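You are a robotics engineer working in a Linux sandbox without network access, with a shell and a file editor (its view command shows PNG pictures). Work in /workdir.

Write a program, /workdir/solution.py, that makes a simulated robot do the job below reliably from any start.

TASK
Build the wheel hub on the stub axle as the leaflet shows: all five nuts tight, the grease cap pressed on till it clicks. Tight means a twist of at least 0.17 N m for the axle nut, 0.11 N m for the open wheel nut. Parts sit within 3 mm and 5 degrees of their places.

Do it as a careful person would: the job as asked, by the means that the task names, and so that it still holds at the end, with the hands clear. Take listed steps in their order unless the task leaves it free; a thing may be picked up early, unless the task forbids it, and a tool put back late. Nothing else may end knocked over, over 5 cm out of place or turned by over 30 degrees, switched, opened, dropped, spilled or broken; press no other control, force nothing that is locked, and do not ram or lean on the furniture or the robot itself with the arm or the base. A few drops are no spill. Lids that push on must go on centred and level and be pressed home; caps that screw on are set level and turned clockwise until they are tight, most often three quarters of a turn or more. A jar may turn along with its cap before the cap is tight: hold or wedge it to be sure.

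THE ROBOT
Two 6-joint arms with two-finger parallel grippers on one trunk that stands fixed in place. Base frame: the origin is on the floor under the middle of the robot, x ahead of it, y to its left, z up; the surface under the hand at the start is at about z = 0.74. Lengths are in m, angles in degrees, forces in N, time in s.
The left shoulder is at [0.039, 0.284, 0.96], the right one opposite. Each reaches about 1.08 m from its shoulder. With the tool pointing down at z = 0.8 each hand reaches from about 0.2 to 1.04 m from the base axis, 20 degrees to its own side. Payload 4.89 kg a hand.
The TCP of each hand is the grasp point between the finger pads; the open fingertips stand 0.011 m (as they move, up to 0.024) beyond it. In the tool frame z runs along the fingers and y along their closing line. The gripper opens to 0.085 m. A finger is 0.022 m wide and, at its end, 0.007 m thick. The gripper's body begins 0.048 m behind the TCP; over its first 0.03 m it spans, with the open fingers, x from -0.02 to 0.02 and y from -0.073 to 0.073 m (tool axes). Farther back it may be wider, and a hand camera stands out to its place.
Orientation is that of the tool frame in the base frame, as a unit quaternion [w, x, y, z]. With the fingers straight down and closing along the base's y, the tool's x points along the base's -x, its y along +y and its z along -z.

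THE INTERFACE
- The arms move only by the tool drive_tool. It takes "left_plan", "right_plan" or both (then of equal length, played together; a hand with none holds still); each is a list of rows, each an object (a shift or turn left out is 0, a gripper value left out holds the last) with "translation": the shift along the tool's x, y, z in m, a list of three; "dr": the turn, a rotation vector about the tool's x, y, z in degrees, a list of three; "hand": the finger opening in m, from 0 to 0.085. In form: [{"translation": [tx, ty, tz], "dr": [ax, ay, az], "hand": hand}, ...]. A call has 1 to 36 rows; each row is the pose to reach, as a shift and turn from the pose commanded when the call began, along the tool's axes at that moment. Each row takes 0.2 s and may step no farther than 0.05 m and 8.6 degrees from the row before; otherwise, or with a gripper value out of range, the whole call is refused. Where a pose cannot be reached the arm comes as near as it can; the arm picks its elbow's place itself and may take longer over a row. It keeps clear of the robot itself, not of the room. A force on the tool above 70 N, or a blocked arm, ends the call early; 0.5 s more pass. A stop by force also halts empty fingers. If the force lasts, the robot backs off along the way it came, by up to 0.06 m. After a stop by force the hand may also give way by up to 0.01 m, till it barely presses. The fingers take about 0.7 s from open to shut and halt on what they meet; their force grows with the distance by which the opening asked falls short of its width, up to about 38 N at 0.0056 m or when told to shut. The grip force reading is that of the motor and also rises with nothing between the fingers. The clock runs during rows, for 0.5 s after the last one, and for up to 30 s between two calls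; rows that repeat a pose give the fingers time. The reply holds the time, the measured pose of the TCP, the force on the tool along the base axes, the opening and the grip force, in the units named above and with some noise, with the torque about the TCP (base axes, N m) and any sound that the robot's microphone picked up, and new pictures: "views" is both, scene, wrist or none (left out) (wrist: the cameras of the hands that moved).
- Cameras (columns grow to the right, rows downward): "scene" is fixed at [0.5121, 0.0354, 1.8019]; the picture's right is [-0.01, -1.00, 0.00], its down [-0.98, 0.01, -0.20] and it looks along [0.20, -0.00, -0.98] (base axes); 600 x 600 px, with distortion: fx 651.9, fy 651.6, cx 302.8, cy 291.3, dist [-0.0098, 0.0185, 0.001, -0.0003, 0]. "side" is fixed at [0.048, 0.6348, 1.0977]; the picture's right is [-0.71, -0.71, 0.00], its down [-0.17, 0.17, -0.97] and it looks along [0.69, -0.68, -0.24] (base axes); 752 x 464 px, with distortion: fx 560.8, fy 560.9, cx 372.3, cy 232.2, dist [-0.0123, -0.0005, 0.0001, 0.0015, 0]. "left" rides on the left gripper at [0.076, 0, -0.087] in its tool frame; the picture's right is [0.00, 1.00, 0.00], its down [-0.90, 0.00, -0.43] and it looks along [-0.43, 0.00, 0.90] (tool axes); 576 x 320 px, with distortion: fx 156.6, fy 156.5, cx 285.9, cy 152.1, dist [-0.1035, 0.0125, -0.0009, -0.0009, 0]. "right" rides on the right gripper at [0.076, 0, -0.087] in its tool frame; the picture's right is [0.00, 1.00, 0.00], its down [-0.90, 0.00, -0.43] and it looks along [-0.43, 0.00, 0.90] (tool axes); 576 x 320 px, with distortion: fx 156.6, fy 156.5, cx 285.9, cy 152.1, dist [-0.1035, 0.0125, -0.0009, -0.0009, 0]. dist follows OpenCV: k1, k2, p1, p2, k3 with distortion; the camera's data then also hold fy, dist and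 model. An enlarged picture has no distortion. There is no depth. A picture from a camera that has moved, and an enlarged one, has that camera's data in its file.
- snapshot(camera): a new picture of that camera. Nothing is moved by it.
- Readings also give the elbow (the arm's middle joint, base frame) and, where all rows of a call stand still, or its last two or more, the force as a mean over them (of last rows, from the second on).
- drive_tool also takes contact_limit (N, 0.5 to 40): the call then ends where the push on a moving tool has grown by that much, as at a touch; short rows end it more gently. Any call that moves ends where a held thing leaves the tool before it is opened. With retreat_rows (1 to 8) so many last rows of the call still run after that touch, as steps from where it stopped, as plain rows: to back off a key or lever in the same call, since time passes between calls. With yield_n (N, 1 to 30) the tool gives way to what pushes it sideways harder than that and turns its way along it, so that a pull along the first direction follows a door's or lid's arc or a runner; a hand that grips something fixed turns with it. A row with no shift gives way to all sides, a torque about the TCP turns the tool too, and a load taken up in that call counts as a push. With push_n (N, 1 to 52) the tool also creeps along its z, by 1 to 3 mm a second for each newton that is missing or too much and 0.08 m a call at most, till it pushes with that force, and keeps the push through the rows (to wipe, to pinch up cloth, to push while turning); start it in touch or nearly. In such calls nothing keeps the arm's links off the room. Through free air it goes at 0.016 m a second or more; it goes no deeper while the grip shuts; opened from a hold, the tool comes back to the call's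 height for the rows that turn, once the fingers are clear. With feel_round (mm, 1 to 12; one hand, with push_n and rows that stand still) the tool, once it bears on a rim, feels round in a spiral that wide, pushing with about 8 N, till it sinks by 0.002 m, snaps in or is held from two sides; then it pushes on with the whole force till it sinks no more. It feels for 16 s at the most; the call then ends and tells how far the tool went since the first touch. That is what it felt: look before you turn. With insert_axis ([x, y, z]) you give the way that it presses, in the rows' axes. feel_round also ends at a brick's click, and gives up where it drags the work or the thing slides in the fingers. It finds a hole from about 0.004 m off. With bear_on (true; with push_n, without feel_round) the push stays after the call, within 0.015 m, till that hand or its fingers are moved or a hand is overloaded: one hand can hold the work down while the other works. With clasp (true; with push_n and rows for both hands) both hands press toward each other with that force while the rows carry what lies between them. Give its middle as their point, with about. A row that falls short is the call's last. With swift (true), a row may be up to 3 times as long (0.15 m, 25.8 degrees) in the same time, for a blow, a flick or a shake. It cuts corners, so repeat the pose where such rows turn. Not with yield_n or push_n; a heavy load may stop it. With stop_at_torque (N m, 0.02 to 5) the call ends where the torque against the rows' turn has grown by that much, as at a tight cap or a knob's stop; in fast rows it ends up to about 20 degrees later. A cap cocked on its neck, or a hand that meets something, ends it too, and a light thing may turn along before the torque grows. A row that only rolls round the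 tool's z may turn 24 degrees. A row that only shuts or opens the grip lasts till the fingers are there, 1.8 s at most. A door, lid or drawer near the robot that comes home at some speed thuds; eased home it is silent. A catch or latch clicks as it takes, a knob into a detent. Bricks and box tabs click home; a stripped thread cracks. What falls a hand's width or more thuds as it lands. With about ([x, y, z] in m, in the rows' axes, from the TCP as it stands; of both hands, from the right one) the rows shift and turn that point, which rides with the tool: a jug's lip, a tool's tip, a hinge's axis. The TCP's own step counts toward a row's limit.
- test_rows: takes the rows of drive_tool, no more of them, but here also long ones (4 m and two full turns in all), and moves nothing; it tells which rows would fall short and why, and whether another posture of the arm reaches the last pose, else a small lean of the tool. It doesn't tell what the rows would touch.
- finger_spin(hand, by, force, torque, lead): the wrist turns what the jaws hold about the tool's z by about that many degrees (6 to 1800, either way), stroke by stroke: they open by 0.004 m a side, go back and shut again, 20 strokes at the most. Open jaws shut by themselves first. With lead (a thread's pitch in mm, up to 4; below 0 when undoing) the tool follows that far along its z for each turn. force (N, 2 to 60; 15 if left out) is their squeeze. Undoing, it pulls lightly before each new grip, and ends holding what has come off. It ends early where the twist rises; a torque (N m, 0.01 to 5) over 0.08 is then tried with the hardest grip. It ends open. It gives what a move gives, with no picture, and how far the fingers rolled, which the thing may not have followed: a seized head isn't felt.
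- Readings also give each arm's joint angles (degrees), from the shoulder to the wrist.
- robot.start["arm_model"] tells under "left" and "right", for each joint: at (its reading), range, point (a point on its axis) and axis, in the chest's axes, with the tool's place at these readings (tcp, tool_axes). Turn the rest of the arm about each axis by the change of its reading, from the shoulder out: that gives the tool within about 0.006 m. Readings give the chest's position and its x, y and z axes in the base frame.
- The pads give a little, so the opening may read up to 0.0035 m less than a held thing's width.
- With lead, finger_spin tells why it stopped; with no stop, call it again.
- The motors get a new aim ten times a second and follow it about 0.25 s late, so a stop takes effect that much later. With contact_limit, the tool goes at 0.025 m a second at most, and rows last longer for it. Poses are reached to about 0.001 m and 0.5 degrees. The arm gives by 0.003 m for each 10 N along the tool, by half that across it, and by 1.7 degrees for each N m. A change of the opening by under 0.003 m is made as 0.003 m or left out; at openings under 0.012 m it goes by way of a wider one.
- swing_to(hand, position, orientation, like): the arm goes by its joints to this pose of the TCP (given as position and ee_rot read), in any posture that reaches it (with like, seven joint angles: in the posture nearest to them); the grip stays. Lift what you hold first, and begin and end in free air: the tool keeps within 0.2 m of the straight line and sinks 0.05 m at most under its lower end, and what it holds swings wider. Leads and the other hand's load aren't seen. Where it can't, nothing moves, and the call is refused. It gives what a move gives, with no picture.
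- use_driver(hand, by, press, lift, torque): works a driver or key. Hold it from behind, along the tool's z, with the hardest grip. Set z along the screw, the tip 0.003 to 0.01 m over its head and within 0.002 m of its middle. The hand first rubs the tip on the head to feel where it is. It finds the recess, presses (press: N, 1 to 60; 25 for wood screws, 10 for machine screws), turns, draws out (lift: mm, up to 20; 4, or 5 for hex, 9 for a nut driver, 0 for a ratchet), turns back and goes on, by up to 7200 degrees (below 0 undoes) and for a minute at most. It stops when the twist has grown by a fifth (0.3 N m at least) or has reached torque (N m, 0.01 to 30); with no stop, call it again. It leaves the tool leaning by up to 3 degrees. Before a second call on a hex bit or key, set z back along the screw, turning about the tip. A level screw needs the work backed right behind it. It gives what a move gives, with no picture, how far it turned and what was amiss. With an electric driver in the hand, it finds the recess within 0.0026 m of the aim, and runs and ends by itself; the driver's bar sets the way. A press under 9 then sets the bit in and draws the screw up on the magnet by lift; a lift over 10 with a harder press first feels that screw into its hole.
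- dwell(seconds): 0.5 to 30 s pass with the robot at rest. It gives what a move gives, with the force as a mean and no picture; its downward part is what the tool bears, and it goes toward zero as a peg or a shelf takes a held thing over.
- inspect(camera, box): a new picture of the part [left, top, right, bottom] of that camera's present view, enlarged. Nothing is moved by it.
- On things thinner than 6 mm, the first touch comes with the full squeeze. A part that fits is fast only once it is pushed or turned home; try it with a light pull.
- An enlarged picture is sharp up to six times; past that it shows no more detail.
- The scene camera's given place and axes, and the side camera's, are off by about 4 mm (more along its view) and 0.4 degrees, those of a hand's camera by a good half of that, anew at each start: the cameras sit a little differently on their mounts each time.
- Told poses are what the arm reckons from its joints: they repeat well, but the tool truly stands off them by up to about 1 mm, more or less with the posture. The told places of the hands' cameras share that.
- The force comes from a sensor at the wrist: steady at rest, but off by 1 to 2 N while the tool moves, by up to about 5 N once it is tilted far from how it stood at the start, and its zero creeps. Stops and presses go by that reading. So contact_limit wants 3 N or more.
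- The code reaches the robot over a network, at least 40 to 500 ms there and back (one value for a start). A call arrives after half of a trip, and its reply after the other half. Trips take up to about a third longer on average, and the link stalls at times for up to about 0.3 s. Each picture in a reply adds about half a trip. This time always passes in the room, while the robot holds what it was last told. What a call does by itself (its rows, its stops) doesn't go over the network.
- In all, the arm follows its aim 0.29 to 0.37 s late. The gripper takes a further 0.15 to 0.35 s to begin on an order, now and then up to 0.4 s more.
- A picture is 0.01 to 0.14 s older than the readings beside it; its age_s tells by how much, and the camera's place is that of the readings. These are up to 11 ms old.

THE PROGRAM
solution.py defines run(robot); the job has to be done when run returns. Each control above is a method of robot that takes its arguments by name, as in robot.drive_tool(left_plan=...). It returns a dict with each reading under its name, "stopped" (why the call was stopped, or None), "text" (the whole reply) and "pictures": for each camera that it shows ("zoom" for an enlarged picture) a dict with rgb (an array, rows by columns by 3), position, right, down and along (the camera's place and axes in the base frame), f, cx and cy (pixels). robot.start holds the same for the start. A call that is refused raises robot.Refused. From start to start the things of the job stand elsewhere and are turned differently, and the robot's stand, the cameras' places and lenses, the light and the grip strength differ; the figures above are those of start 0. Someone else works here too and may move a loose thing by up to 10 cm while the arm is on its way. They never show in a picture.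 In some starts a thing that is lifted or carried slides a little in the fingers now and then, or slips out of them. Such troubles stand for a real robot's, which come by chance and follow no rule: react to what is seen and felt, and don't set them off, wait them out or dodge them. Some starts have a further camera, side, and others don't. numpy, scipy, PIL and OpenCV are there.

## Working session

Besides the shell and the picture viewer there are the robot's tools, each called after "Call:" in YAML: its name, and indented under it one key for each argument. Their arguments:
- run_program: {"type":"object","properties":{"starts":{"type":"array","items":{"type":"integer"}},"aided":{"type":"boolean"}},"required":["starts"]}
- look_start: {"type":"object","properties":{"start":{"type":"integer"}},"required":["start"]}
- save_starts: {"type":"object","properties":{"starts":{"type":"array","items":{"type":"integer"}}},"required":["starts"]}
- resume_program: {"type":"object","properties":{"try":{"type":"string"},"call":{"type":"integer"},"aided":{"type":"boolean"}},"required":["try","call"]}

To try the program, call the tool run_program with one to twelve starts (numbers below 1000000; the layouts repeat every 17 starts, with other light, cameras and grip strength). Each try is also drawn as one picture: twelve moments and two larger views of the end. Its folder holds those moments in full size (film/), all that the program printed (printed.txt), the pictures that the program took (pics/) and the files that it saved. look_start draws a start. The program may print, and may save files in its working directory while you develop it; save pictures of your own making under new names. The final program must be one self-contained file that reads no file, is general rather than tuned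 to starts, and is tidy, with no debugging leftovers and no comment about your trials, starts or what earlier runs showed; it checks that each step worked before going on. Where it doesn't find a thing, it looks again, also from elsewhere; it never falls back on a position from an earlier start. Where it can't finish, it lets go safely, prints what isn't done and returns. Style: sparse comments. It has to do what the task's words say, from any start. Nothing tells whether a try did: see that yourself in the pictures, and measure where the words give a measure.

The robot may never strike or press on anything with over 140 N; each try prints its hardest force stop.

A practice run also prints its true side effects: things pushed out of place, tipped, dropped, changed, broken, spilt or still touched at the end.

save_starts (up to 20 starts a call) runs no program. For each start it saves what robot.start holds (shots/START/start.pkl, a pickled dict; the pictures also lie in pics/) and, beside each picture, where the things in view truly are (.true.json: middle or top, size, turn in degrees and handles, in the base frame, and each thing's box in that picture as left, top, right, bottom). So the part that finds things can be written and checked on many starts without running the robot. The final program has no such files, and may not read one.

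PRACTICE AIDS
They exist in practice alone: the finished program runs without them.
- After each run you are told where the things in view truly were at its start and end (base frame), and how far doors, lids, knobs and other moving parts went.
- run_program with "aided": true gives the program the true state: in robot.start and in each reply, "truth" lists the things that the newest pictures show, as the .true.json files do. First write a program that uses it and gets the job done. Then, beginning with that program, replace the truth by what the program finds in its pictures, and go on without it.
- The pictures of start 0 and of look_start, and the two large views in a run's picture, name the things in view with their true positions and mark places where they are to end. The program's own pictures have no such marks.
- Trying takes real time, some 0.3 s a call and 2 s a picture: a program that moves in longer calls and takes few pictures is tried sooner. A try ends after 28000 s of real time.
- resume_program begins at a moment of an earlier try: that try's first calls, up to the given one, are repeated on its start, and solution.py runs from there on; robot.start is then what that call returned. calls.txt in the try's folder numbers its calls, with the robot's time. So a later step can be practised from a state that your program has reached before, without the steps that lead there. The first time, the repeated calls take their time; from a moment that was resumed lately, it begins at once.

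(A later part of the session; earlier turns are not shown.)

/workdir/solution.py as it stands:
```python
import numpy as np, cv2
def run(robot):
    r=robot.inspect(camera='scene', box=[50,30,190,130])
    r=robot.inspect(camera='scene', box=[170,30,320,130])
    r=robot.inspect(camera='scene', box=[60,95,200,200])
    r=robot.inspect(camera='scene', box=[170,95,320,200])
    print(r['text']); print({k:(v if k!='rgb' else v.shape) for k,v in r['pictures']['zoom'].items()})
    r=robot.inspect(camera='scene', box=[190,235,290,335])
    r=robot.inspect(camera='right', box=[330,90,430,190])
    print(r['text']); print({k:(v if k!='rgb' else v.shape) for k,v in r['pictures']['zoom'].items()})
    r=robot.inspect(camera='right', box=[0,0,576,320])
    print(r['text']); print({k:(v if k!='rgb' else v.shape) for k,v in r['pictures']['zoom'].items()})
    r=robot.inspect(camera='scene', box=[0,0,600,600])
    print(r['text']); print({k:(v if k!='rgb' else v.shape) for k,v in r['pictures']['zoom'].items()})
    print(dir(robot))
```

View /tmp/a.png

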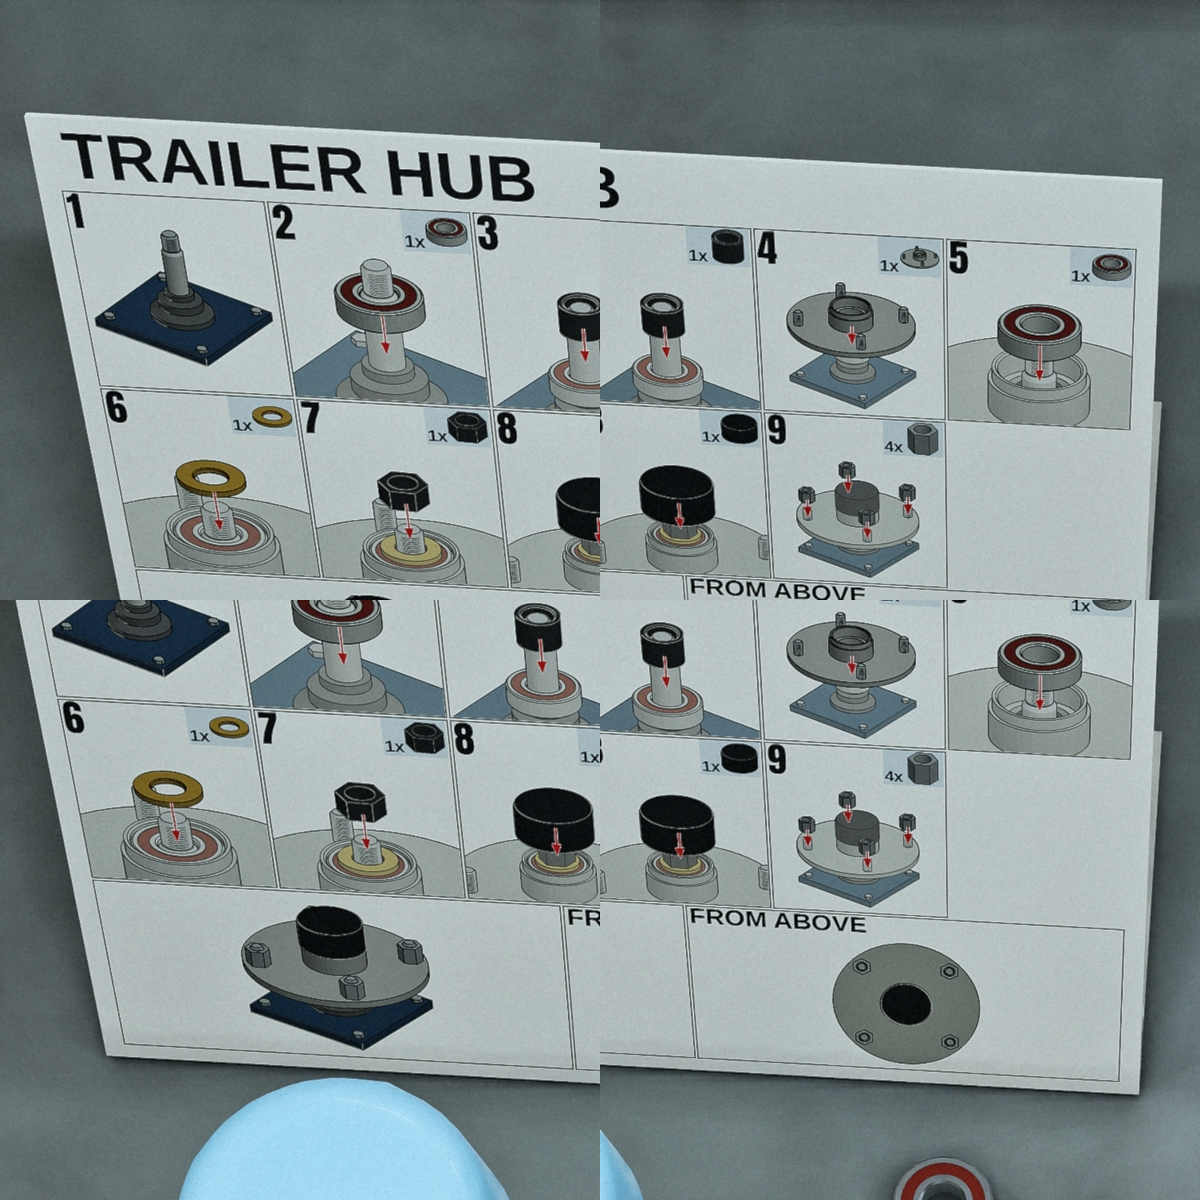

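View /workdir/runs/002_start4/film.png

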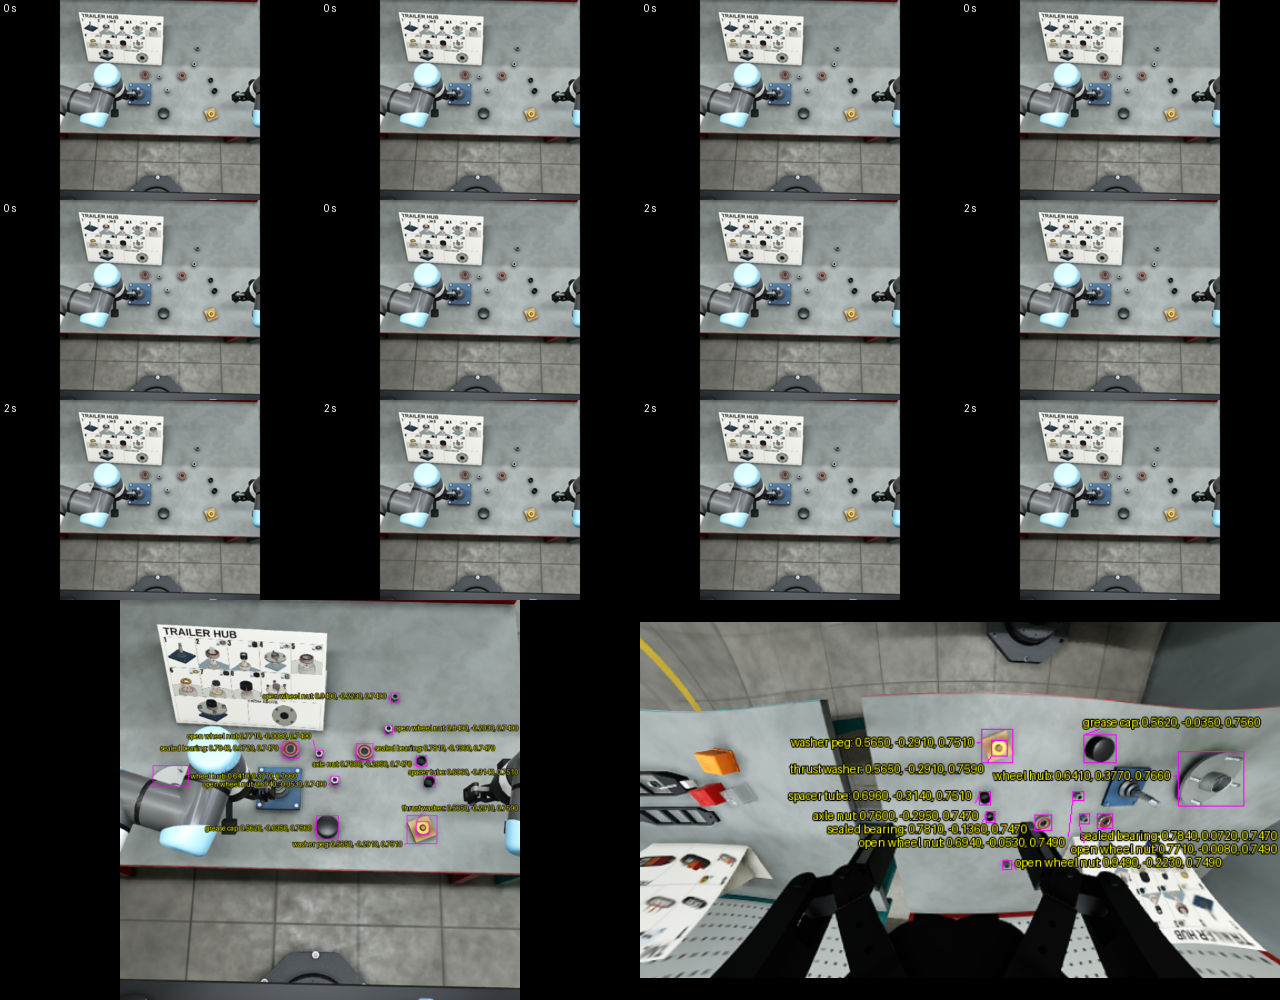

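```bash
cd /workdir; mkdir -p dev; cat > dev/util.py <<'E'
import json, glob, pickle, cv2, numpy as np
def loadpic(path):
    path=path[:-4] if path.endswith('.png') else path
    d=json.load(open(path+'.json'))
    for k in ('position','right','down','along','dist'):
        if k in d: d[k]=np.array(d[k],float)
    d['rgb']=cv2.imread(path+'.png')[:,:,::-1].copy()
    return d
def truth(i):
    th={}
    for f in glob.glob(f'/workdir/shots/{i}/pics/*.true.json'):
        for t in json.load(open(f))['things']:
            th[(t['name'],tuple(t['centre']))]=t
    return list(th.values())
def proj(p,P):
    P=np.asarray(P,float)-p['position']
    z=P@p['along']; x=P@p['right']/z; y=P@p['down']/z
    if 'dist' in p:
        k1,k2,p1,p2,k3=p['dist']; r=x*x+y*y; g=1+k1*r+k2*r*r+k3*r**3
        x,y=x*g+2*p1*x*y+p2*(r+2*x*x), y*g+p1*(r+2*y*y)+2*p2*x*y
    return np.stack([x*p['f']+p['cx'],y*p.get('fy',p['f'])+p['cy']],-1)
def back(p,uv,z):
    uv=np.asarray(uv,float).reshape(-1,1,2)
    K=np.array([[p['f'],0,p['cx']],[0,p.get('fy',p['f']),p['cy']],[0,0,1]])
    n=cv2.undistortPoints(uv,K,p.get('dist',np.zeros(5))).reshape(-1,2)
    d=n[:,:1]*p['right']+n[:,1:]*p['down']+p['along']
    return p['position']+d*((z-p['position'][2])/d[:,2:])
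def montage(ims,cols,out,bgr=True):
    ims=list(ims); h=max(i.shape[0] for i in ims); w=max(i.shape[1] for i in ims)
    rows=-(-len(ims)//cols); M=np.zeros((rows*h,cols*w,3),np.uint8)
    for k,i in enumerate(ims):
        if i.ndim==2: i=np.dstack([i]*3)
        M[k//cols*h:k//cols*h+i.shape[0],k%cols*w:k%cols*w+i.shape[1]]=i
    cv2.imwrite(out,M if bgr else M[:,:,::-1])
E
python3 - <<'E'
import sys; sys.path.insert(0,'dev')
from util import *
for i in range(17):
    d=pickle.load(open(f'shots/{i}/start.pkl','rb'))
    am=d['arm_model']
    p=d['pictures']['scene']
    hsv=cv2.cvtColor(p['rgb'],cv2.COLOR_RGB2HSV)
    m=((hsv[...,0]>98)&(hsv[...,0]<118)&(hsv[...,1]>95)&(hsv[...,2]<200)).astype(np.uint8)
    m=cv2.morphologyEx(m,cv2.MORPH_OPEN,np.ones((3,3)))
    n,l,st,c=cv2.connectedComponentsWithStats(m)
    k=1+np.argmax(st[1:,4])
    ys,xs=np.nonzero(l==k)
    P=back(p,np.c_[xs,ys],0.748)[:,:2]
    r=cv2.minAreaRect((P*1000).astype(np.float32))
    a=np.array(r[0])/1000
    bl=np.array(am['left']['point'][0][:2]); br=np.array(am['right']['point'][0][:2])
    far=[(t['name'][-8:],round(min(np.linalg.norm(t['centre'][:2]-bl),np.linalg.norm(t['centre'][:2]-br)),3)) for t in truth(i)]
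    hub=[t for t in truth(i) if t['name']=='wheel hub'][0]['centre'][:2]
    print(i,bl,br,'axle',a.round(3),np.round(r[1]),round(r[2]),'dL %.3f dR %.3f'%(np.linalg.norm(a-bl),np.linalg.norm(a-br)),'hubL %.3f'%np.linalg.norm(hub-bl),[f for f in far if f[1]>0.88])
E
```

```text
0 [0.06 0.42] [ 0.06 -0.42] axle [0.72  0.096] [117. 104.] 89 dL 0.735 dR 0.838 hubL 0.604 [('ease cap', np.float64(0.899))]
1 [0.06 0.42] [ 0.06 -0.42] axle [0.821 0.098] [122. 121.] 1 dL 0.826 dR 0.921 hubL 0.806 [(' bearing', np.float64(0.946))]
2 [0.06 0.42] [ 0.06 -0.42] axle [0.779 0.153] [100. 118.] 0 dL 0.767 dR 0.919 hubL 0.761 [(' bearing', np.float64(0.9)), ('axle nut', np.float64(0.919)), ('heel nut', np.float64(0.907))]
3 [0.06 0.42] [ 0.06 -0.42] axle [0.472 0.039] [126.  32.] 24 dL 0.562 dR 0.617 hubL 0.665 []
4 [0.06 0.42] [ 0.06 -0.42] axle [0.658 0.097] [120. 122.] 90 dL 0.680 dR 0.791 hubL 0.583 [('heel nut', np.float64(0.911))]
5 [0.06 0.42] [ 0.06 -0.42] axle [0.737 0.155] [117. 101.] 90 dL 0.727 dR 0.888 hubL 0.742 [('axle nut', np.float64(0.956)), ('heel nut', np.float64(0.93))]
6 [0.06 0.42] [ 0.06 -0.42] axle [0.816 0.15 ] [120. 119.] 90 dL 0.803 dR 0.947 hubL 0.676 [('cer tube', np.float64(0.895)), ('ease cap', np.float64(0.917)), ('heel nut', np.float64(1.0)), ('heel nut', np.float64(0.905)), ('heel nut', np.float64(0.952))]
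7 [0.06 0.42] [ 0.06 -0.42] axle [0.727 0.093] [120. 116.] 90 dL 0.743 dR 0.842 hubL 0.595 [('ease cap', np.float64(0.881))]
8 [0.06 0.42] [ 0.06 -0.42] axle [0.818 0.242] [120. 119.] 0 dL 0.778 dR 1.006 hubL 0.665 [(' bearing', np.float64(0.894)), ('ease cap', np.float64(0.92)), ('heel nut', np.float64(0.97)), ('heel nut', np.float64(0.97))]
9 [0.06 0.42] [ 0.06 -0.42] axle [0.698 0.145] [27. 39.] 49 dL 0.695 dR 0.852 hubL 0.633 []
10 [0.06 0.42] [ 0.06 -0.42] axle [0.713 0.253] [121. 121.] 0 dL 0.674 dR 0.937 hubL 0.737 [(' bearing', np.float64(0.888)), ('ease cap', np.float64(1.007))]
11 [0.06 0.42] [ 0.06 -0.42] axle [0.774 0.11 ] [122. 118.] 89 dL 0.778 dR 0.889 hubL 0.782 [('cer tube', np.float64(1.003)), ('heel nut', np.float64(0.883))]
12 [0.06 0.42] [ 0.06 -0.42] axle [1.219 0.44 ] [12. 15.] 44 dL 1.159 dR 1.443 hubL 0.772 [('heel nut', np.float64(0.895))]
13 [0.06 0.42] [ 0.06 -0.42] axle [0.725 0.147] [121. 114.] 90 dL 0.719 dR 0.874 hubL 0.604 [(' bearing', np.float64(0.91)), ('heel nut', np.float64(0.881))]
14 [0.06 0.42] [ 0.06 -0.42] axle [0.778 0.158] [121. 119.] 0 dL 0.765 dR 0.922 hubL 0.790 [(' bearing', np.float64(0.917))]
15 [0.06 0.42] [ 0.06 -0.42] axle [0.719 0.052] [119. 121.] 90 dL 0.755 dR 0.811 hubL 0.637 []
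16 [0.06 0.42] [ 0.06 -0.42] axle [0.825 0.098] [118. 121.] 0 dL 0.830 dR 0.924 hubL 0.839 [(' bearing', np.float64(1.003)), ('heel nut', np.float64(1.015)), ('heel nut', np.float64(0.91))]
```

```bash
cd /workdir; cat > dev/base0.py <<'E'
import numpy as np, cv2, json
from scipy.spatial.transform import Rotation as Rot
DOWN=np.diag([-1.,1,-1])
def facing(yaw,tilt=0.):
    return Rot.from_euler('z',yaw,degrees=True).as_matrix()@Rot.from_euler('y',-tilt,degrees=True).as_matrix()@DOWN
def project(p,P):
    P=np.asarray(P,float)-p['position']
    z=P@p['along']; x=P@p['right']/z; y=P@p['down']/z
    if 'dist' in p:
        k1,k2,p1,p2,k3=p['dist']; r=x*x+y*y; g=1+k1*r+k2*r*r+k3*r**3
        x,y=x*g+2*p1*x*y+p2*(r+2*x*x), y*g+p1*(r+2*y*y)+2*p2*x*y
    return np.stack([x*p['f']+p['cx'],y*p.get('fy',p['f'])+p['cy']],-1)
class Bot:
    def __init__(s,robot):
        s.r=robot; s.last=dict(robot.start); s.n=0
    def call(s,name,show=False,**k):
        r=getattr(s.r,name)(**k); s.n+=1
        s.last.update({a:b for a,b in r.items()})
        if show: print(f'--[{s.n}] {name}',{a:b for a,b in k.items() if 'plan' not in a},'\n'+r['text'])
        return r
    def pose(s,h):
        q=s.last[h+'_ee_rot']
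        return np.array(s.last[h+'_position']),Rot.from_quat([q[1],q[2],q[3],q[0]]).as_matrix()
    def rows(s,h,p,R=None,step=0.04,hand=None,hold=0):
        p0,R0=s.pose(h)
        t=R0.T@(np.asarray(p)-p0); w=np.zeros(3) if R is None else Rot.from_matrix(R0.T@R).as_rotvec(degrees=True)
        n=int(max(1,np.ceil(np.linalg.norm(t)/step),np.ceil(np.linalg.norm(w)/8)))
        rows=[dict(translation=(t*k/n).tolist(),dr=(w*k/n).tolist()) for k in list(range(1,n+1))+[n]*hold]
        if hand is not None:
            for r in rows: r['hand']=hand
        return rows
    def move(s,h,p,R=None,step=0.04,hand=None,hold=0,show=False,**k):
        r=s.call('drive_tool',show,**{h+'_plan':s.rows(h,p,R,step,hand,hold)},**k)
        q,Q=s.pose(h)
        print(f'[{s.n}] t={r["time"]} move',h,np.round(p,4),'->',q,'rot err',None if R is None else Rot.from_matrix(Q@R.T).as_rotvec(degrees=True).round(2),'F',r[h+'_force'],'w',r[h+'_grip_width'],r[h+'_gripper_force'],r['stopped'])
        return r
    def cam(s,h):
        p,R=s.pose(h)
        c=dict(s.r.start['pictures'][h])
        c.update(position=p+R@[0.076,0,-0.087],right=R@[0,1,0],down=R@[-.9023,0,-.431],along=R@[-.431,0,.9023])
        return c
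    def zoom(s,h,P,rad):
        c=s.cam(h) if h in('left','right') else s.r.start['pictures'][h]
        uv=project(c,P); k=c['f']*rad/np.linalg.norm(np.asarray(P)-c['position'])
        H,W=c['rgb'].shape[:2]
        box=[max(0,uv[0]-k*W/H),max(0,uv[1]-k),min(W,uv[0]+k*W/H),min(H,uv[1]+k)]
        r=s.call('inspect',camera=h,box=[int(round(b)) for b in box])
        print(f'[{s.n}] zoom',h,np.round(box),r['text'])
        return r['pictures']['zoom']
E
cat dev/base0.py > solution.py; cat >> solution.py <<'E'
def run(robot):
    b=Bot(robot)
    T={}
    for t in robot.start['truth']: T.setdefault(t['name'],[]).append(np.array(t['centre']))
    ax=np.array([0.727,0.096,0.74])
    b.zoom('side',ax+[0,0,0.06],0.07)
    b.zoom('side',T['wheel hub'][0],0.06)
    b.zoom('side',T['washer peg'][0],0.05)
    b.zoom('side',T['grease cap'][0],0.05)
    b.move('right',[0.45,-0.5,1.05],facing(0),show=True)
    h='left'
    for name,z,rad in [('wheel hub',0.89,0.095),('open wheel nut',0.81,0.03),('axle nut',0.81,0.03),('spacer tube',0.81,0.03),('sealed bearing',0.81,0.035),('thrust washer',0.82,0.045),('grease cap',0.83,0.045)]:
        P=T[name][0]
        p,_=b.pose(h)
        b.move(h,[p[0],p[1],max(p[2],0.93)],facing(0))
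        b.move(h,[P[0],P[1],0.93],facing(0))
        b.move(h,[P[0],P[1],z],facing(0),views='wrist')
        b.zoom(h,P,rad)
        if name=='wheel hub': b.zoom(h,P+[0,0,0.015],0.04)
    p,_=b.pose(h)
    b.move(h,[p[0],p[1],max(p[2],0.93)],facing(0))
    b.move(h,[ax[0],ax[1],0.93],facing(0))
    b.move(h,[ax[0],ax[1],0.9],facing(0),views='both')
    b.zoom(h,ax+[0,0,0.06],0.06)
    b.zoom(h,ax+[0,0,0.11],0.025)
    b.move(h,[ax[0]-0.07,ax[1],0.9],facing(0,45),views='both')
    b.zoom(h,ax+[0,0,0.06],0.07)
    b.zoom(h,ax+[0,0,0.1],0.03)
E
```

```text
(no output)
```

Call:
run_program:
  starts: [0]
  aided: true

```text
start 0: the program ran to its end; ended at 43 s after 42 calls; force stops 0; side effects: none; picture: runs/003_start0/film.png
truly, at the start (base frame, m): sealed bearing middle [0.645, -0.131, 0.747], turned -77.0 degrees; sealed bearing middle [0.553, -0.16, 0.747], turned 85.0 degrees; spacer tube middle [0.641, -0.058, 0.751], turned 158.0 degrees; wheel hub middle [0.659, 0.341, 0.766], turned -17.0 degrees; thrust washer middle [0.675, -0.215, 0.759], turned -114.0 degrees; axle nut middle [0.764, -0.02, 0.747], turned -126.0 degrees; grease cap middle [0.857, -0.003, 0.756], turned 91.0 degrees; open wheel nut middle [0.732, -0.076, 0.749], turned 72.0 degrees; open wheel nut middle [0.793, 0.194, 0.749], turned -164.0 degrees; open wheel nut middle [0.651, 0.006, 0.749], turned -173.0 degrees; open wheel nut middle [0.774, -0.18, 0.749], turned 67.0 degrees; washer peg middle [0.675, -0.215, 0.751], turned -114.0 degrees
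truly, at the end (base frame, m): sealed bearing middle [0.645, -0.131, 0.747], turned -77.0 degrees; sealed bearing middle [0.553, -0.16, 0.747], turned 85.0 degrees; spacer tube middle [0.641, -0.058, 0.751], turned 158.0 degrees; wheel hub middle [0.659, 0.341, 0.766], turned -17.0 degrees; thrust washer middle [0.675, -0.215, 0.759], turned -114.0 degrees; axle nut middle [0.764, -0.02, 0.747], turned -126.0 degrees; grease cap middle [0.857, -0.003, 0.756], turned 91.0 degrees; open wheel nut middle [0.732, -0.076, 0.749], turned 72.0 degrees; open wheel nut middle [0.793, 0.194, 0.749], turned -164.0 degrees; open wheel nut middle [0.651, 0.006, 0.749], turned -173.0 degrees; open wheel nut middle [0.774, -0.18, 0.749], turned 67.0 degrees; washer peg middle [0.675, -0.215, 0.751], turned -114.0 degrees; leaflet middle [1.069, 0.023, 0.873], turned -73.0 degrees
0.1, -1.1, 0.7] w 0.0853 0.1 None
[22] zoom left [234. 129. 337. 187.] 5.43 times; it has an f, cx and cy of its own
[23] t=24.1 move left [ 0.6409 -0.0577  0.93  ] -> [ 0.6412 -0.0577  0.9309] rot err [0.   0.11 0.  ] F [-0.3, 0.8, -0.5] w 0.0853 0.1 None
[24] t=25.4 move left [ 0.645 -0.131  0.93 ] -> [ 0.6442 -0.1308  0.9291] rot err [ 0.11 -0.34 -0.11] F [0.0, -1.0, -0.3] w 0.0853 0.1 None
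[25] t=26.8 move left [ 0.645 -0.131  0.81 ] -> [ 0.6448 -0.1312  0.8101] rot err [0.   0.23 0.  ] F [0.1, -1.1, 0.2] w 0.0853 0.1 None
[26] zoom left [228. 124. 345. 189.] 4.82 times; it has an f, cx and cy of its own
[27] t=28.3 move left [ 0.6448 -0.1312  0.93  ] -> [ 0.6445 -0.131   0.9304] rot err [0.   0.23 0.  ] F [-1.1, 0.0, -0.3] w 0.0853 0.1 None
[28] t=29.7 move left [ 0.675 -0.215  0.93 ] -> [ 0.6754 -0.2151  0.9304] rot err [ 0.11 -0.34 -0.11] F [-0.6, -0.4, -0.2] w 0.0853 0.0 None
[29] t=31.1 move left [ 0.675 -0.215  0.82 ] -> [ 0.6751 -0.2155  0.8198] rot err [-0.11  0.    0.34] F [-0.2, -0.6, 1.1] w 0.0853 0.0 None
[30] zoom left [210. 114. 363. 199.] 3.63 times; it has an f, cx and cy of its own
[31] t=32.6 move left [ 0.6751 -0.2155  0.93  ] -> [ 0.6754 -0.215   0.9301] rot err [-0.11  0.    0.34] F [-0.6, -0.1, -0.9] w 0.0853 0.1 None
[32] t=34.8 move left [ 0.857 -0.003  0.93 ] -> [ 0.8501 -0.0105  0.9285] rot err [-0.23  0.   -0.23] F [0.3, -0.8, -0.3] w 0.0853 0.0 None
[33] t=36.1 move left [ 0.857 -0.003  0.83 ] -> [ 0.8573 -0.0032  0.8307] rot err [ 0.   -0.23 -0.23] F [-0.2, -0.6, 0.3] w 0.0853 0.1 None
[34] zoom left [215. 111. 357. 190.] 3.93 times; it has an f, cx and cy of its own
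[35] t=37.7 move left [ 0.8573 -0.0032  0.93  ] -> [ 0.8568 -0.0032  0.9214] rot err [ 0.   -0.34 -0.23] F [0.5, -0.5, -0.4] w 0.0853 0.0 None
[36] t=39.7 move left [0.727 0.096 0.93 ] -> [0.7259 0.0959 0.93  ] rot err [ 0.   -0.11  0.23] F [0.5, -0.5, 0.2] w 0.0853 0.0 None
[37] t=40.7 move left [0.727 0.096 0.9  ] -> [0.727  0.0956 0.8999] rot err [0.   0.46 0.23] F [0.1, -1.5, -0.2] w 0.0853 0.2 None
[38] zoom left [203.  97. 370. 190.] 3.29 times; it has an f, cx and cy of its own
[39] zoom left [241. 137. 331. 187.] 6.31 times; it has an f, cx and cy of its own
[40] t=43.0 move left [0.657 0.096 0.9  ] -> [0.6567 0.0965 0.9002] rot err [ 0.04 -0.18 -0.11] F [0.6, -0.5, -2.7] w 0.0853 0.1 None
[41] zoom left [194.  71. 378. 173.] 2.93 times; it has an f, cx and cy of its own
[42] zoom left [243. 126. 328. 174.] 6.60 times; it has an f, cx and cy of its own
```

```bash
cd /workdir; head -c 3500 runs/003_start0/printed.txt; cat > dev/mont.py <<'E'
import sys,glob; sys.path.insert(0,'/workdir/dev')
from util import *
run=glob.glob(f'/workdir/runs/{int(sys.argv[1]):03d}_*')[0]; cols=int(sys.argv[2])
ims=[]
for a in sys.argv[3:]:
    for f in sorted(glob.glob(f'{run}/pics/{int(a):03d}_*.png' if a.isdigit() else f'{run}/pics/{a}.png')):
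        im=cv2.imread(f); cv2.putText(im,f.split('/')[-1][:-4],(3,14),0,0.5,(0,255,255),1); ims.append(im)
montage(ims,cols,'/tmp/a.png')
E
python3 dev/mont.py 3 2 1 2 3 4; cp /tmp/a.png /tmp/b.png; ls runs/003_start0/pics/*.png | xargs -n1 basename | tr '\n' ' '; python3 dev/mont.py 3 3 8 9 10 13 14 18 22 26 30 34 037_left 38 39 040_left 41 
```

```text
[1] zoom side [243. 237. 381. 323.] 5.33 times; it has an f, cx and cy of its own
[2] zoom side [122. 319. 267. 408.] 5.11 times; it has an f, cx and cy of its own
[3] zoom side [413. 248. 495. 299.] 9.00 times; it has an f, cx and cy of its own
[4] zoom side [268. 248. 352. 300.] 8.80 times; it has an f, cx and cy of its own
--[5] drive_tool {} 
time: 2.7
left_position: [0.5184, 0.2129, 1.1366]
left_ee_rot: [0.0, 0.0, 1.0, 0.0]
left_force: [0.1, -0.5, 0.0]
left_wrist_torque: [0.08, 0.01, 0.0]
left_grip_width: 0.0853
left_gripper_force: 0.1
left_joint angles: [8.8, -1.0, 0.0, 91.9, 91.0, 90.0, 8.8]
left_elbow: [0.052, 0.414, 1.3849]
right_position: [0.4498, -0.5, 1.05]
right_ee_rot: [0.001, 0.0, 1.0, 0.002]
right_force: [-0.1, 0.1, 0.2]
right_wrist_torque: [-0.02, 0.02, 0.01]
right_grip_width: 0.0853
right_gripper_force: 0.1
right_joint angles: [-31.4, -14.9, 0.0, 116.5, 101.6, 89.8, -31.4]
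right_elbow: [-0.0299, -0.3569, 1.3711]
right joints allow a turn about the tool's z of: [200.0, -140.0]
chest position: [-0.0002, 0.0, 0.9601]
chest axes: [[1.0, -0.0001, 0.0001], [0.0001, 1.0, 0.0], [-0.0001, 0.0, 1.0]]
[5] t=2.7 move right [ 0.45 -0.5   1.05] -> [ 0.4498 -0.5     1.05  ] rot err [ 0.23 -0.11  0.  ] F [-0.1, 0.1, 0.2] w 0.0853 0.1 None
[6] t=3.7 move left [0.5184 0.2129 1.1366] -> [0.5185 0.213  1.1365] rot err [0. 0. 0.] F [0.4, -0.5, 0.0] w 0.0853 0.0 None
[7] t=6.0 move left [0.659 0.341 0.93 ] -> [0.6592 0.3414 0.9296] rot err [-0.11  0.11 -0.11] F [-0.5, -0.8, 0.2] w 0.0853 0.0 None
[8] t=7.0 move left [0.659 0.341 0.89 ] -> [0.6592 0.341  0.8909] rot err [0. 0. 0.] F [0.4, 0.0, 0.3] w 0.0853 0.0 None
[9] zoom left [167.  70. 405. 202.] 2.20 times; it has an f, cx and cy of its own
[10] zoom left [232. 110. 339. 170.] 5.23 times; it has an f, cx and cy of its own
[11] t=8.4 move left [0.6592 0.341  0.93  ] -> [0.6587 0.3409 0.9293] rot err [0. 0. 0.] F [-0.6, -0.5, -0.9] w 0.0853 0.1 None
[12] t=11.5 move left [ 0.732 -0.076  0.93 ] -> [ 0.7329 -0.0763  0.9297] rot err [0.11 0.   0.  ] F [0.3, 0.1, -0.1] w 0.0853 0.1 None
[13] t=12.8 move left [ 0.732 -0.076  0.81 ] -> [ 0.7322 -0.0758  0.8096] rot err [0. 0. 0.] F [0.5, -0.4, -0.3] w 0.0853 0.0 None
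[14] zoom left [235. 128. 337. 185.] 5.53 times; it has an f, cx and cy of its own
[15] t=14.6 move left [ 0.7322 -0.0758  0.93  ] -> [ 0.7323 -0.0757  0.9299] rot err [0. 0. 0.] F [0.4, -0.5, -1.0] w 0.0853 0.1 None
[16] t=15.8 move left [ 0.764 -0.02   0.93 ] -> [ 0.7638 -0.0199  0.9307] rot err [-0.11  0.    0.  ] F [0.6, -1.0, 0.2] w 0.0853 0.0 None
[17] t=17.4 move left [ 0.764 -0.02   0.81 ] -> [ 0.7646 -0.0201  0.8099] rot err [0. 0. 0.] F [0.0, -0.5, -0.1] w 0.0853 0.0 None
[18] zoom left [236. 127. 336. 183.] 5.63 times; it has an f, cx and cy of its own
[19] t=19.2 move left [ 0.7646 -0.0201  0.93  ] -> [ 0.7637 -0.0198  0.9302] rot err [ 0.   -0.11  0.  ] F [-0.6, -0.1, -0.6] w 0.0853 0.1 None
[20] t=20.8 move left [ 0.641 -0.058  0.93 ] -> [ 0.641  -0.0587  0.93  ] rot err [ 0.   -0.23  0.  ] F [-0.2, 0.2, -0.3] w 0.0853 0.0 None
[21] t=22.3 move left [ 0.641 -0.058  0.81 ] -> [ 0.6409 -0.0577  0.8093] rot err [0.11 0.23 0.  ] F [-0.1, -1.1, 0.7] w 0.0853 0.1 None
[22] zoom left [234. 129. 337. 187.] 5.43 times; it has an f, cx and cy of its own
[23] t=24.1 move left [ 0.6409 -0.0577  0.93  ] -> [ 0.6412 -0.0577  0.9309] rot err [0.   0.11 0.  ] F [-0.3, 0.8, -0.5] w 0.0853 0.1 None
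[24] t=25.4 move left [ 0.645 -0.131  0.93 ] -> [ 0.6442 -0.1308  0.9291] rot err [ 0.1000_left.png 000_right.png 000_scene.png 000_side.png 001_zoom.png 002_zoom.png 003_zoom.png 004_zoom.png 009_left.png 010_zoom.png 011_zoom.png 015_left.png 016_zoom.png 019_left.png 021_zoom.png 024_left.png 025_zoom.png 029_left.png 030_zoom.png 034_left.png 035_zoom.png 039_left.png 040_zoom.png 043_left.png 043_scene.png 044_zoom.png 045_zoom.png 046_left.png 046_scene.png 047_zoom.png 048_zoom.png 
```

View /tmp/b.png

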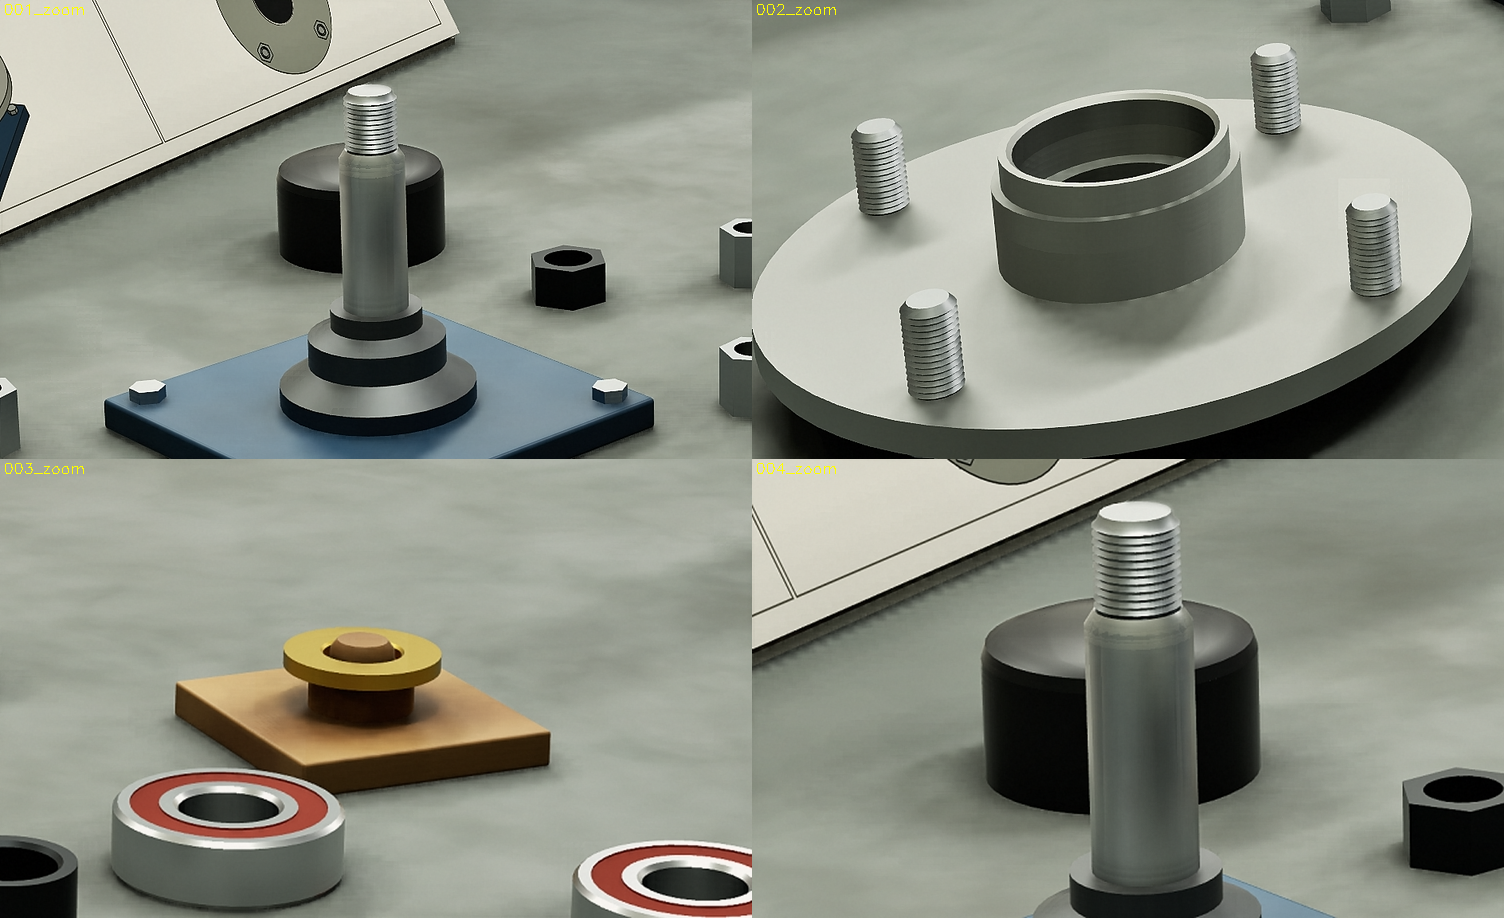

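View /tmp/a.png

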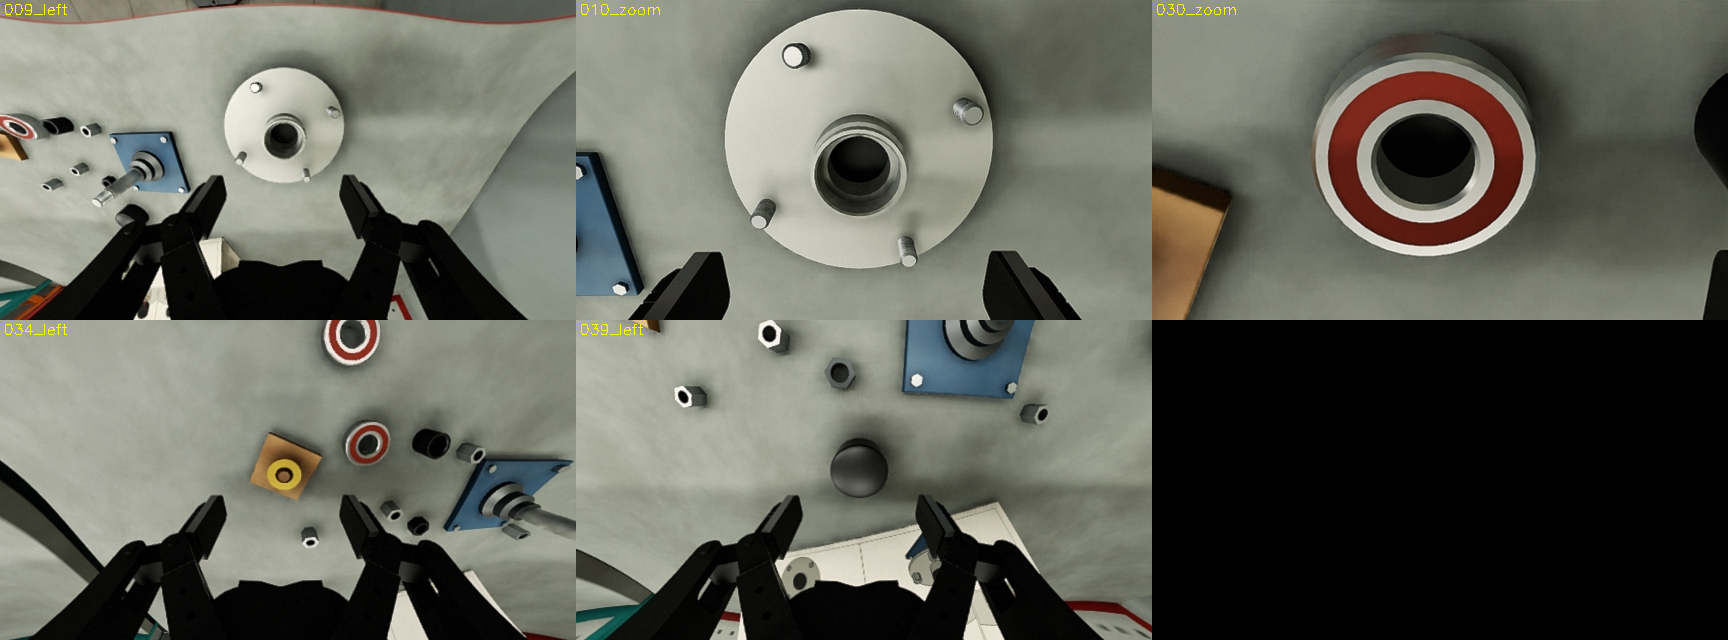

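```bash
cd /workdir; python3 dev/mont.py 3 3 11 16 21 25 35 40 043_left 44 45 046_left 47 48; cat runs/003_start0/calls.txt | head -20
```

```text
1 0.1 s inspect
2 0.2 s inspect
3 0.3 s inspect
4 0.5 s inspect
5 2.7 s drive_tool
6 3.7 s drive_tool
7 6.0 s drive_tool
8 7.0 s drive_tool
9 7.2 s inspect
10 7.3 s inspect
11 8.4 s drive_tool
12 11.5 s drive_tool
13 12.8 s drive_tool
14 13.0 s inspect
15 14.6 s drive_tool
16 15.8 s drive_tool
17 17.4 s drive_tool
18 17.6 s inspect
19 19.2 s drive_tool
20 20.8 s drive_tool
```

View /tmp/a.png

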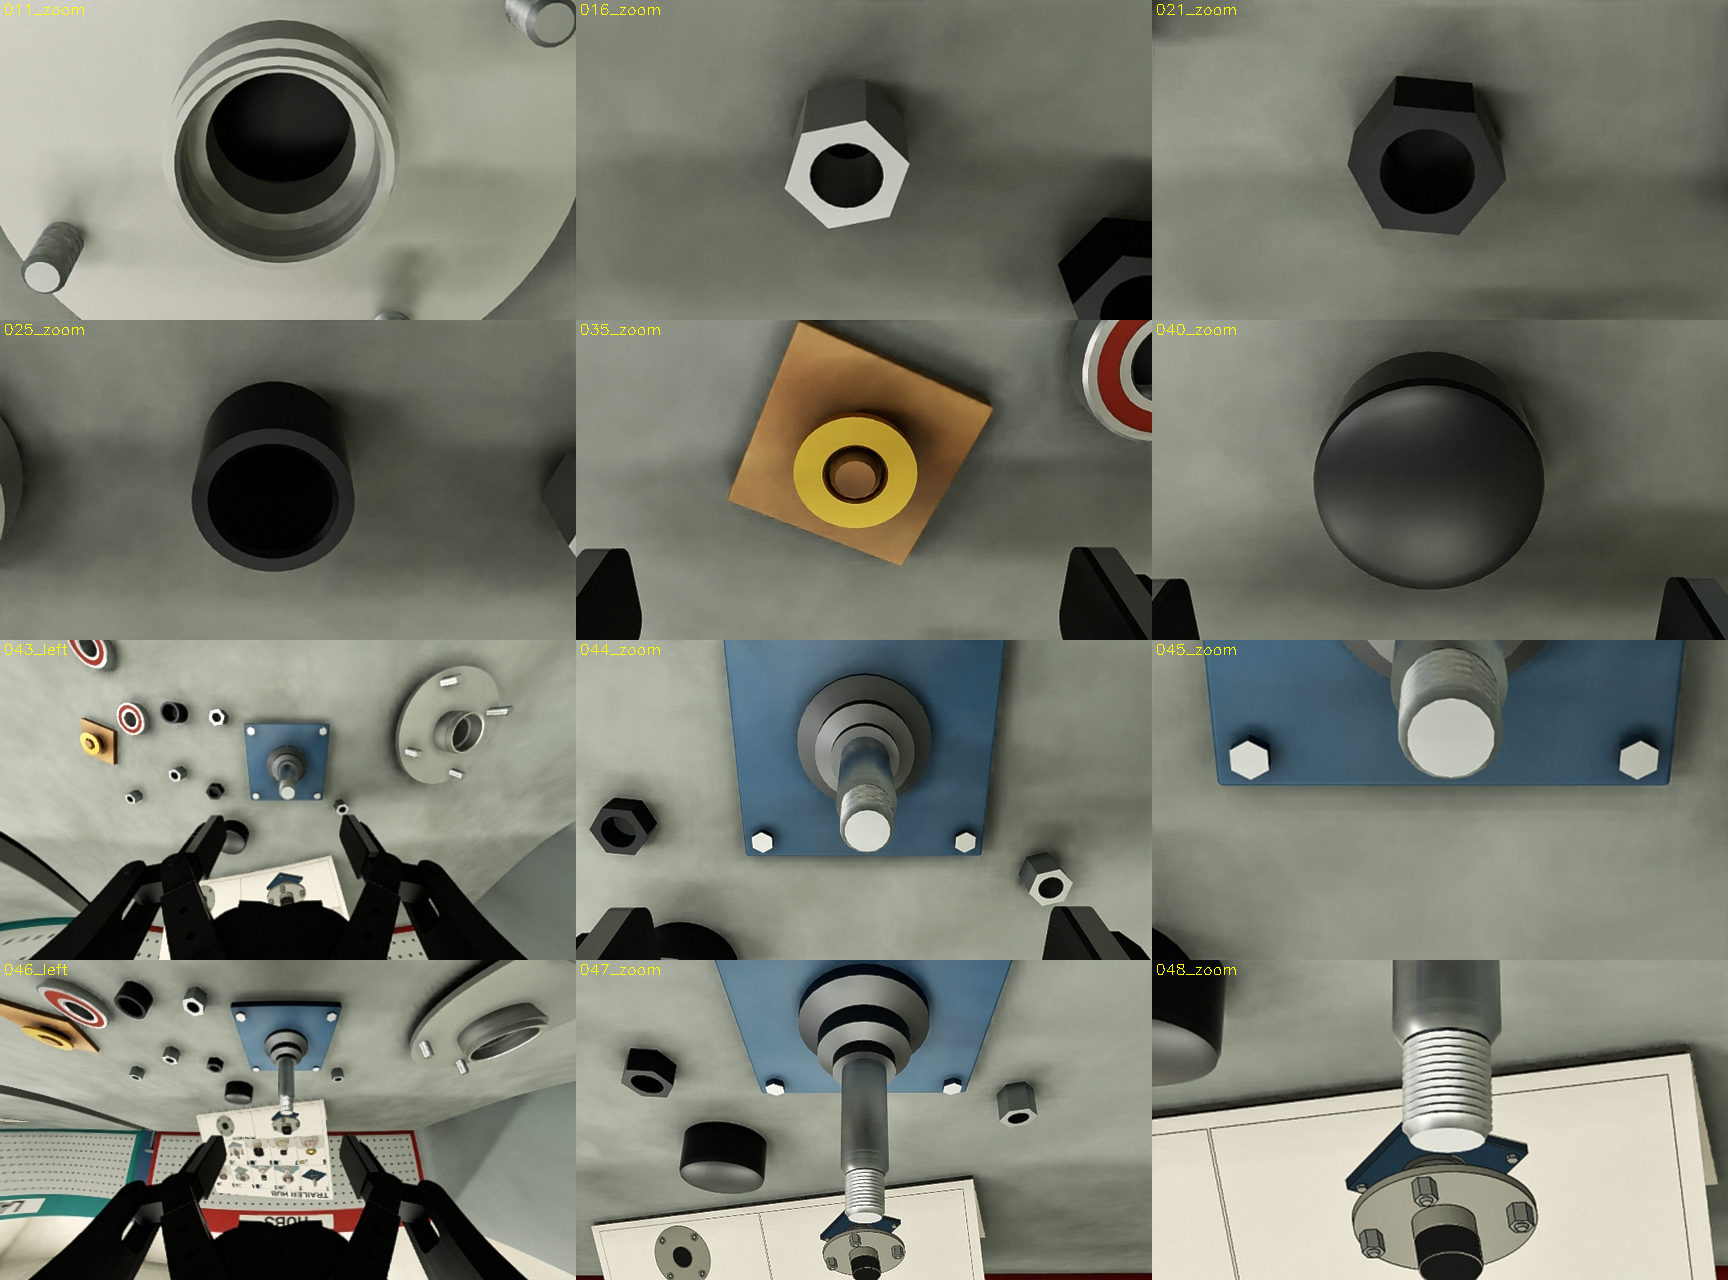

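```bash
cd /workdir; cat >> dev/util.py <<'E'
def plane_view(p,origin,ex,ey,xr,yr,res,grid=None):
    xs=np.arange(xr[0],xr[1],res); ys=np.arange(yr[1],yr[0],-res)
    X,Y=np.meshgrid(xs,ys)
    P=np.asarray(origin)+X[...,None]*np.asarray(ex)+Y[...,None]*np.asarray(ey)
    uv=proj(p,P).astype(np.float32)
    im=cv2.remap(p['rgb'],uv[...,0],uv[...,1],cv2.INTER_CUBIC)[:,:,::-1].copy()
    if grid:
        ov=im.copy()
        for x in np.arange(np.ceil(xr[0]/grid),xr[1]/grid):
            u=int(round((x*grid-xr[0])/res)); cv2.line(ov,(u,0),(u,im.shape[0]),(0,255,255),1)
            if x%2==0: cv2.putText(im,'%g'%round(x*grid*1000,1),(u+2,12),0,0.4,(0,0,255),1); cv2.putText(ov,'%g'%round(x*grid*1000,1),(u+2,12),0,0.4,(0,0,255),1)
        for y in np.arange(np.ceil(yr[0]/grid),yr[1]/grid):
            v=int(round((yr[1]-y*grid)/res)); cv2.line(ov,(0,v),(im.shape[1],v),(0,255,255),1)
            if y%2==0: cv2.putText(im,'%g'%round(y*grid*1000,1),(2,v-2),0,0.4,(0,0,255),1); cv2.putText(ov,'%g'%round(y*grid*1000,1),(2,v-2),0,0.4,(0,0,255),1)
        im=cv2.addWeighted(im,0.7,ov,0.3,0)
    return im
def profile(p,c,xr,yr,res,grid=0.005):
    d=np.asarray(c)-p['position']; d[2]=0; d/=np.linalg.norm(d)
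    return plane_view(p,c,[d[1],-d[0],0],[0,0,1],xr,yr,res,grid)
E
python3 - <<'E'
import sys; sys.path.insert(0,'dev')
from util import *
R='runs/003_start0/pics/'
def tri(obs):
    A=np.zeros((3,3));b=np.zeros(3)
    for f,uv in obs:
        p=loadpic(R+f); d=back(p,uv,0)[0]-p['position']; d/=np.linalg.norm(d)
        M=np.eye(3)-np.outer(d,d); A+=M; b+=M@p['position']
    return np.linalg.solve(A,b)
top=tri([('045_zoom',(1451-1152,737-640)),('048_zoom',(1448-1152,1140-960))]); print(top)
print(back(loadpic(R+'044_zoom'),[(762-576,841-640),(965-576,841-640)],0.754))
c=np.array([top[0],top[1],0.74])
a=profile(loadpic(R+'047_zoom'),c,(-.035,.035),(0,.12),0.00013)
b=profile(loadpic(R+'001_zoom'),c,(-.035,.035),(0,.12),0.00013)
h=profile(loadpic(R+'002_zoom'),np.array([.659,.341,.74]),(-.045,.045),(0,.12),0.00013)
cv2.imwrite('/tmp/a.png',np.hstack([a,b,h]))
E
```

```text
[0.71876129 0.09811022 0.84673236]
[[0.76825478 0.04631754 0.754     ]
 [0.76803358 0.14912303 0.754     ]]
```

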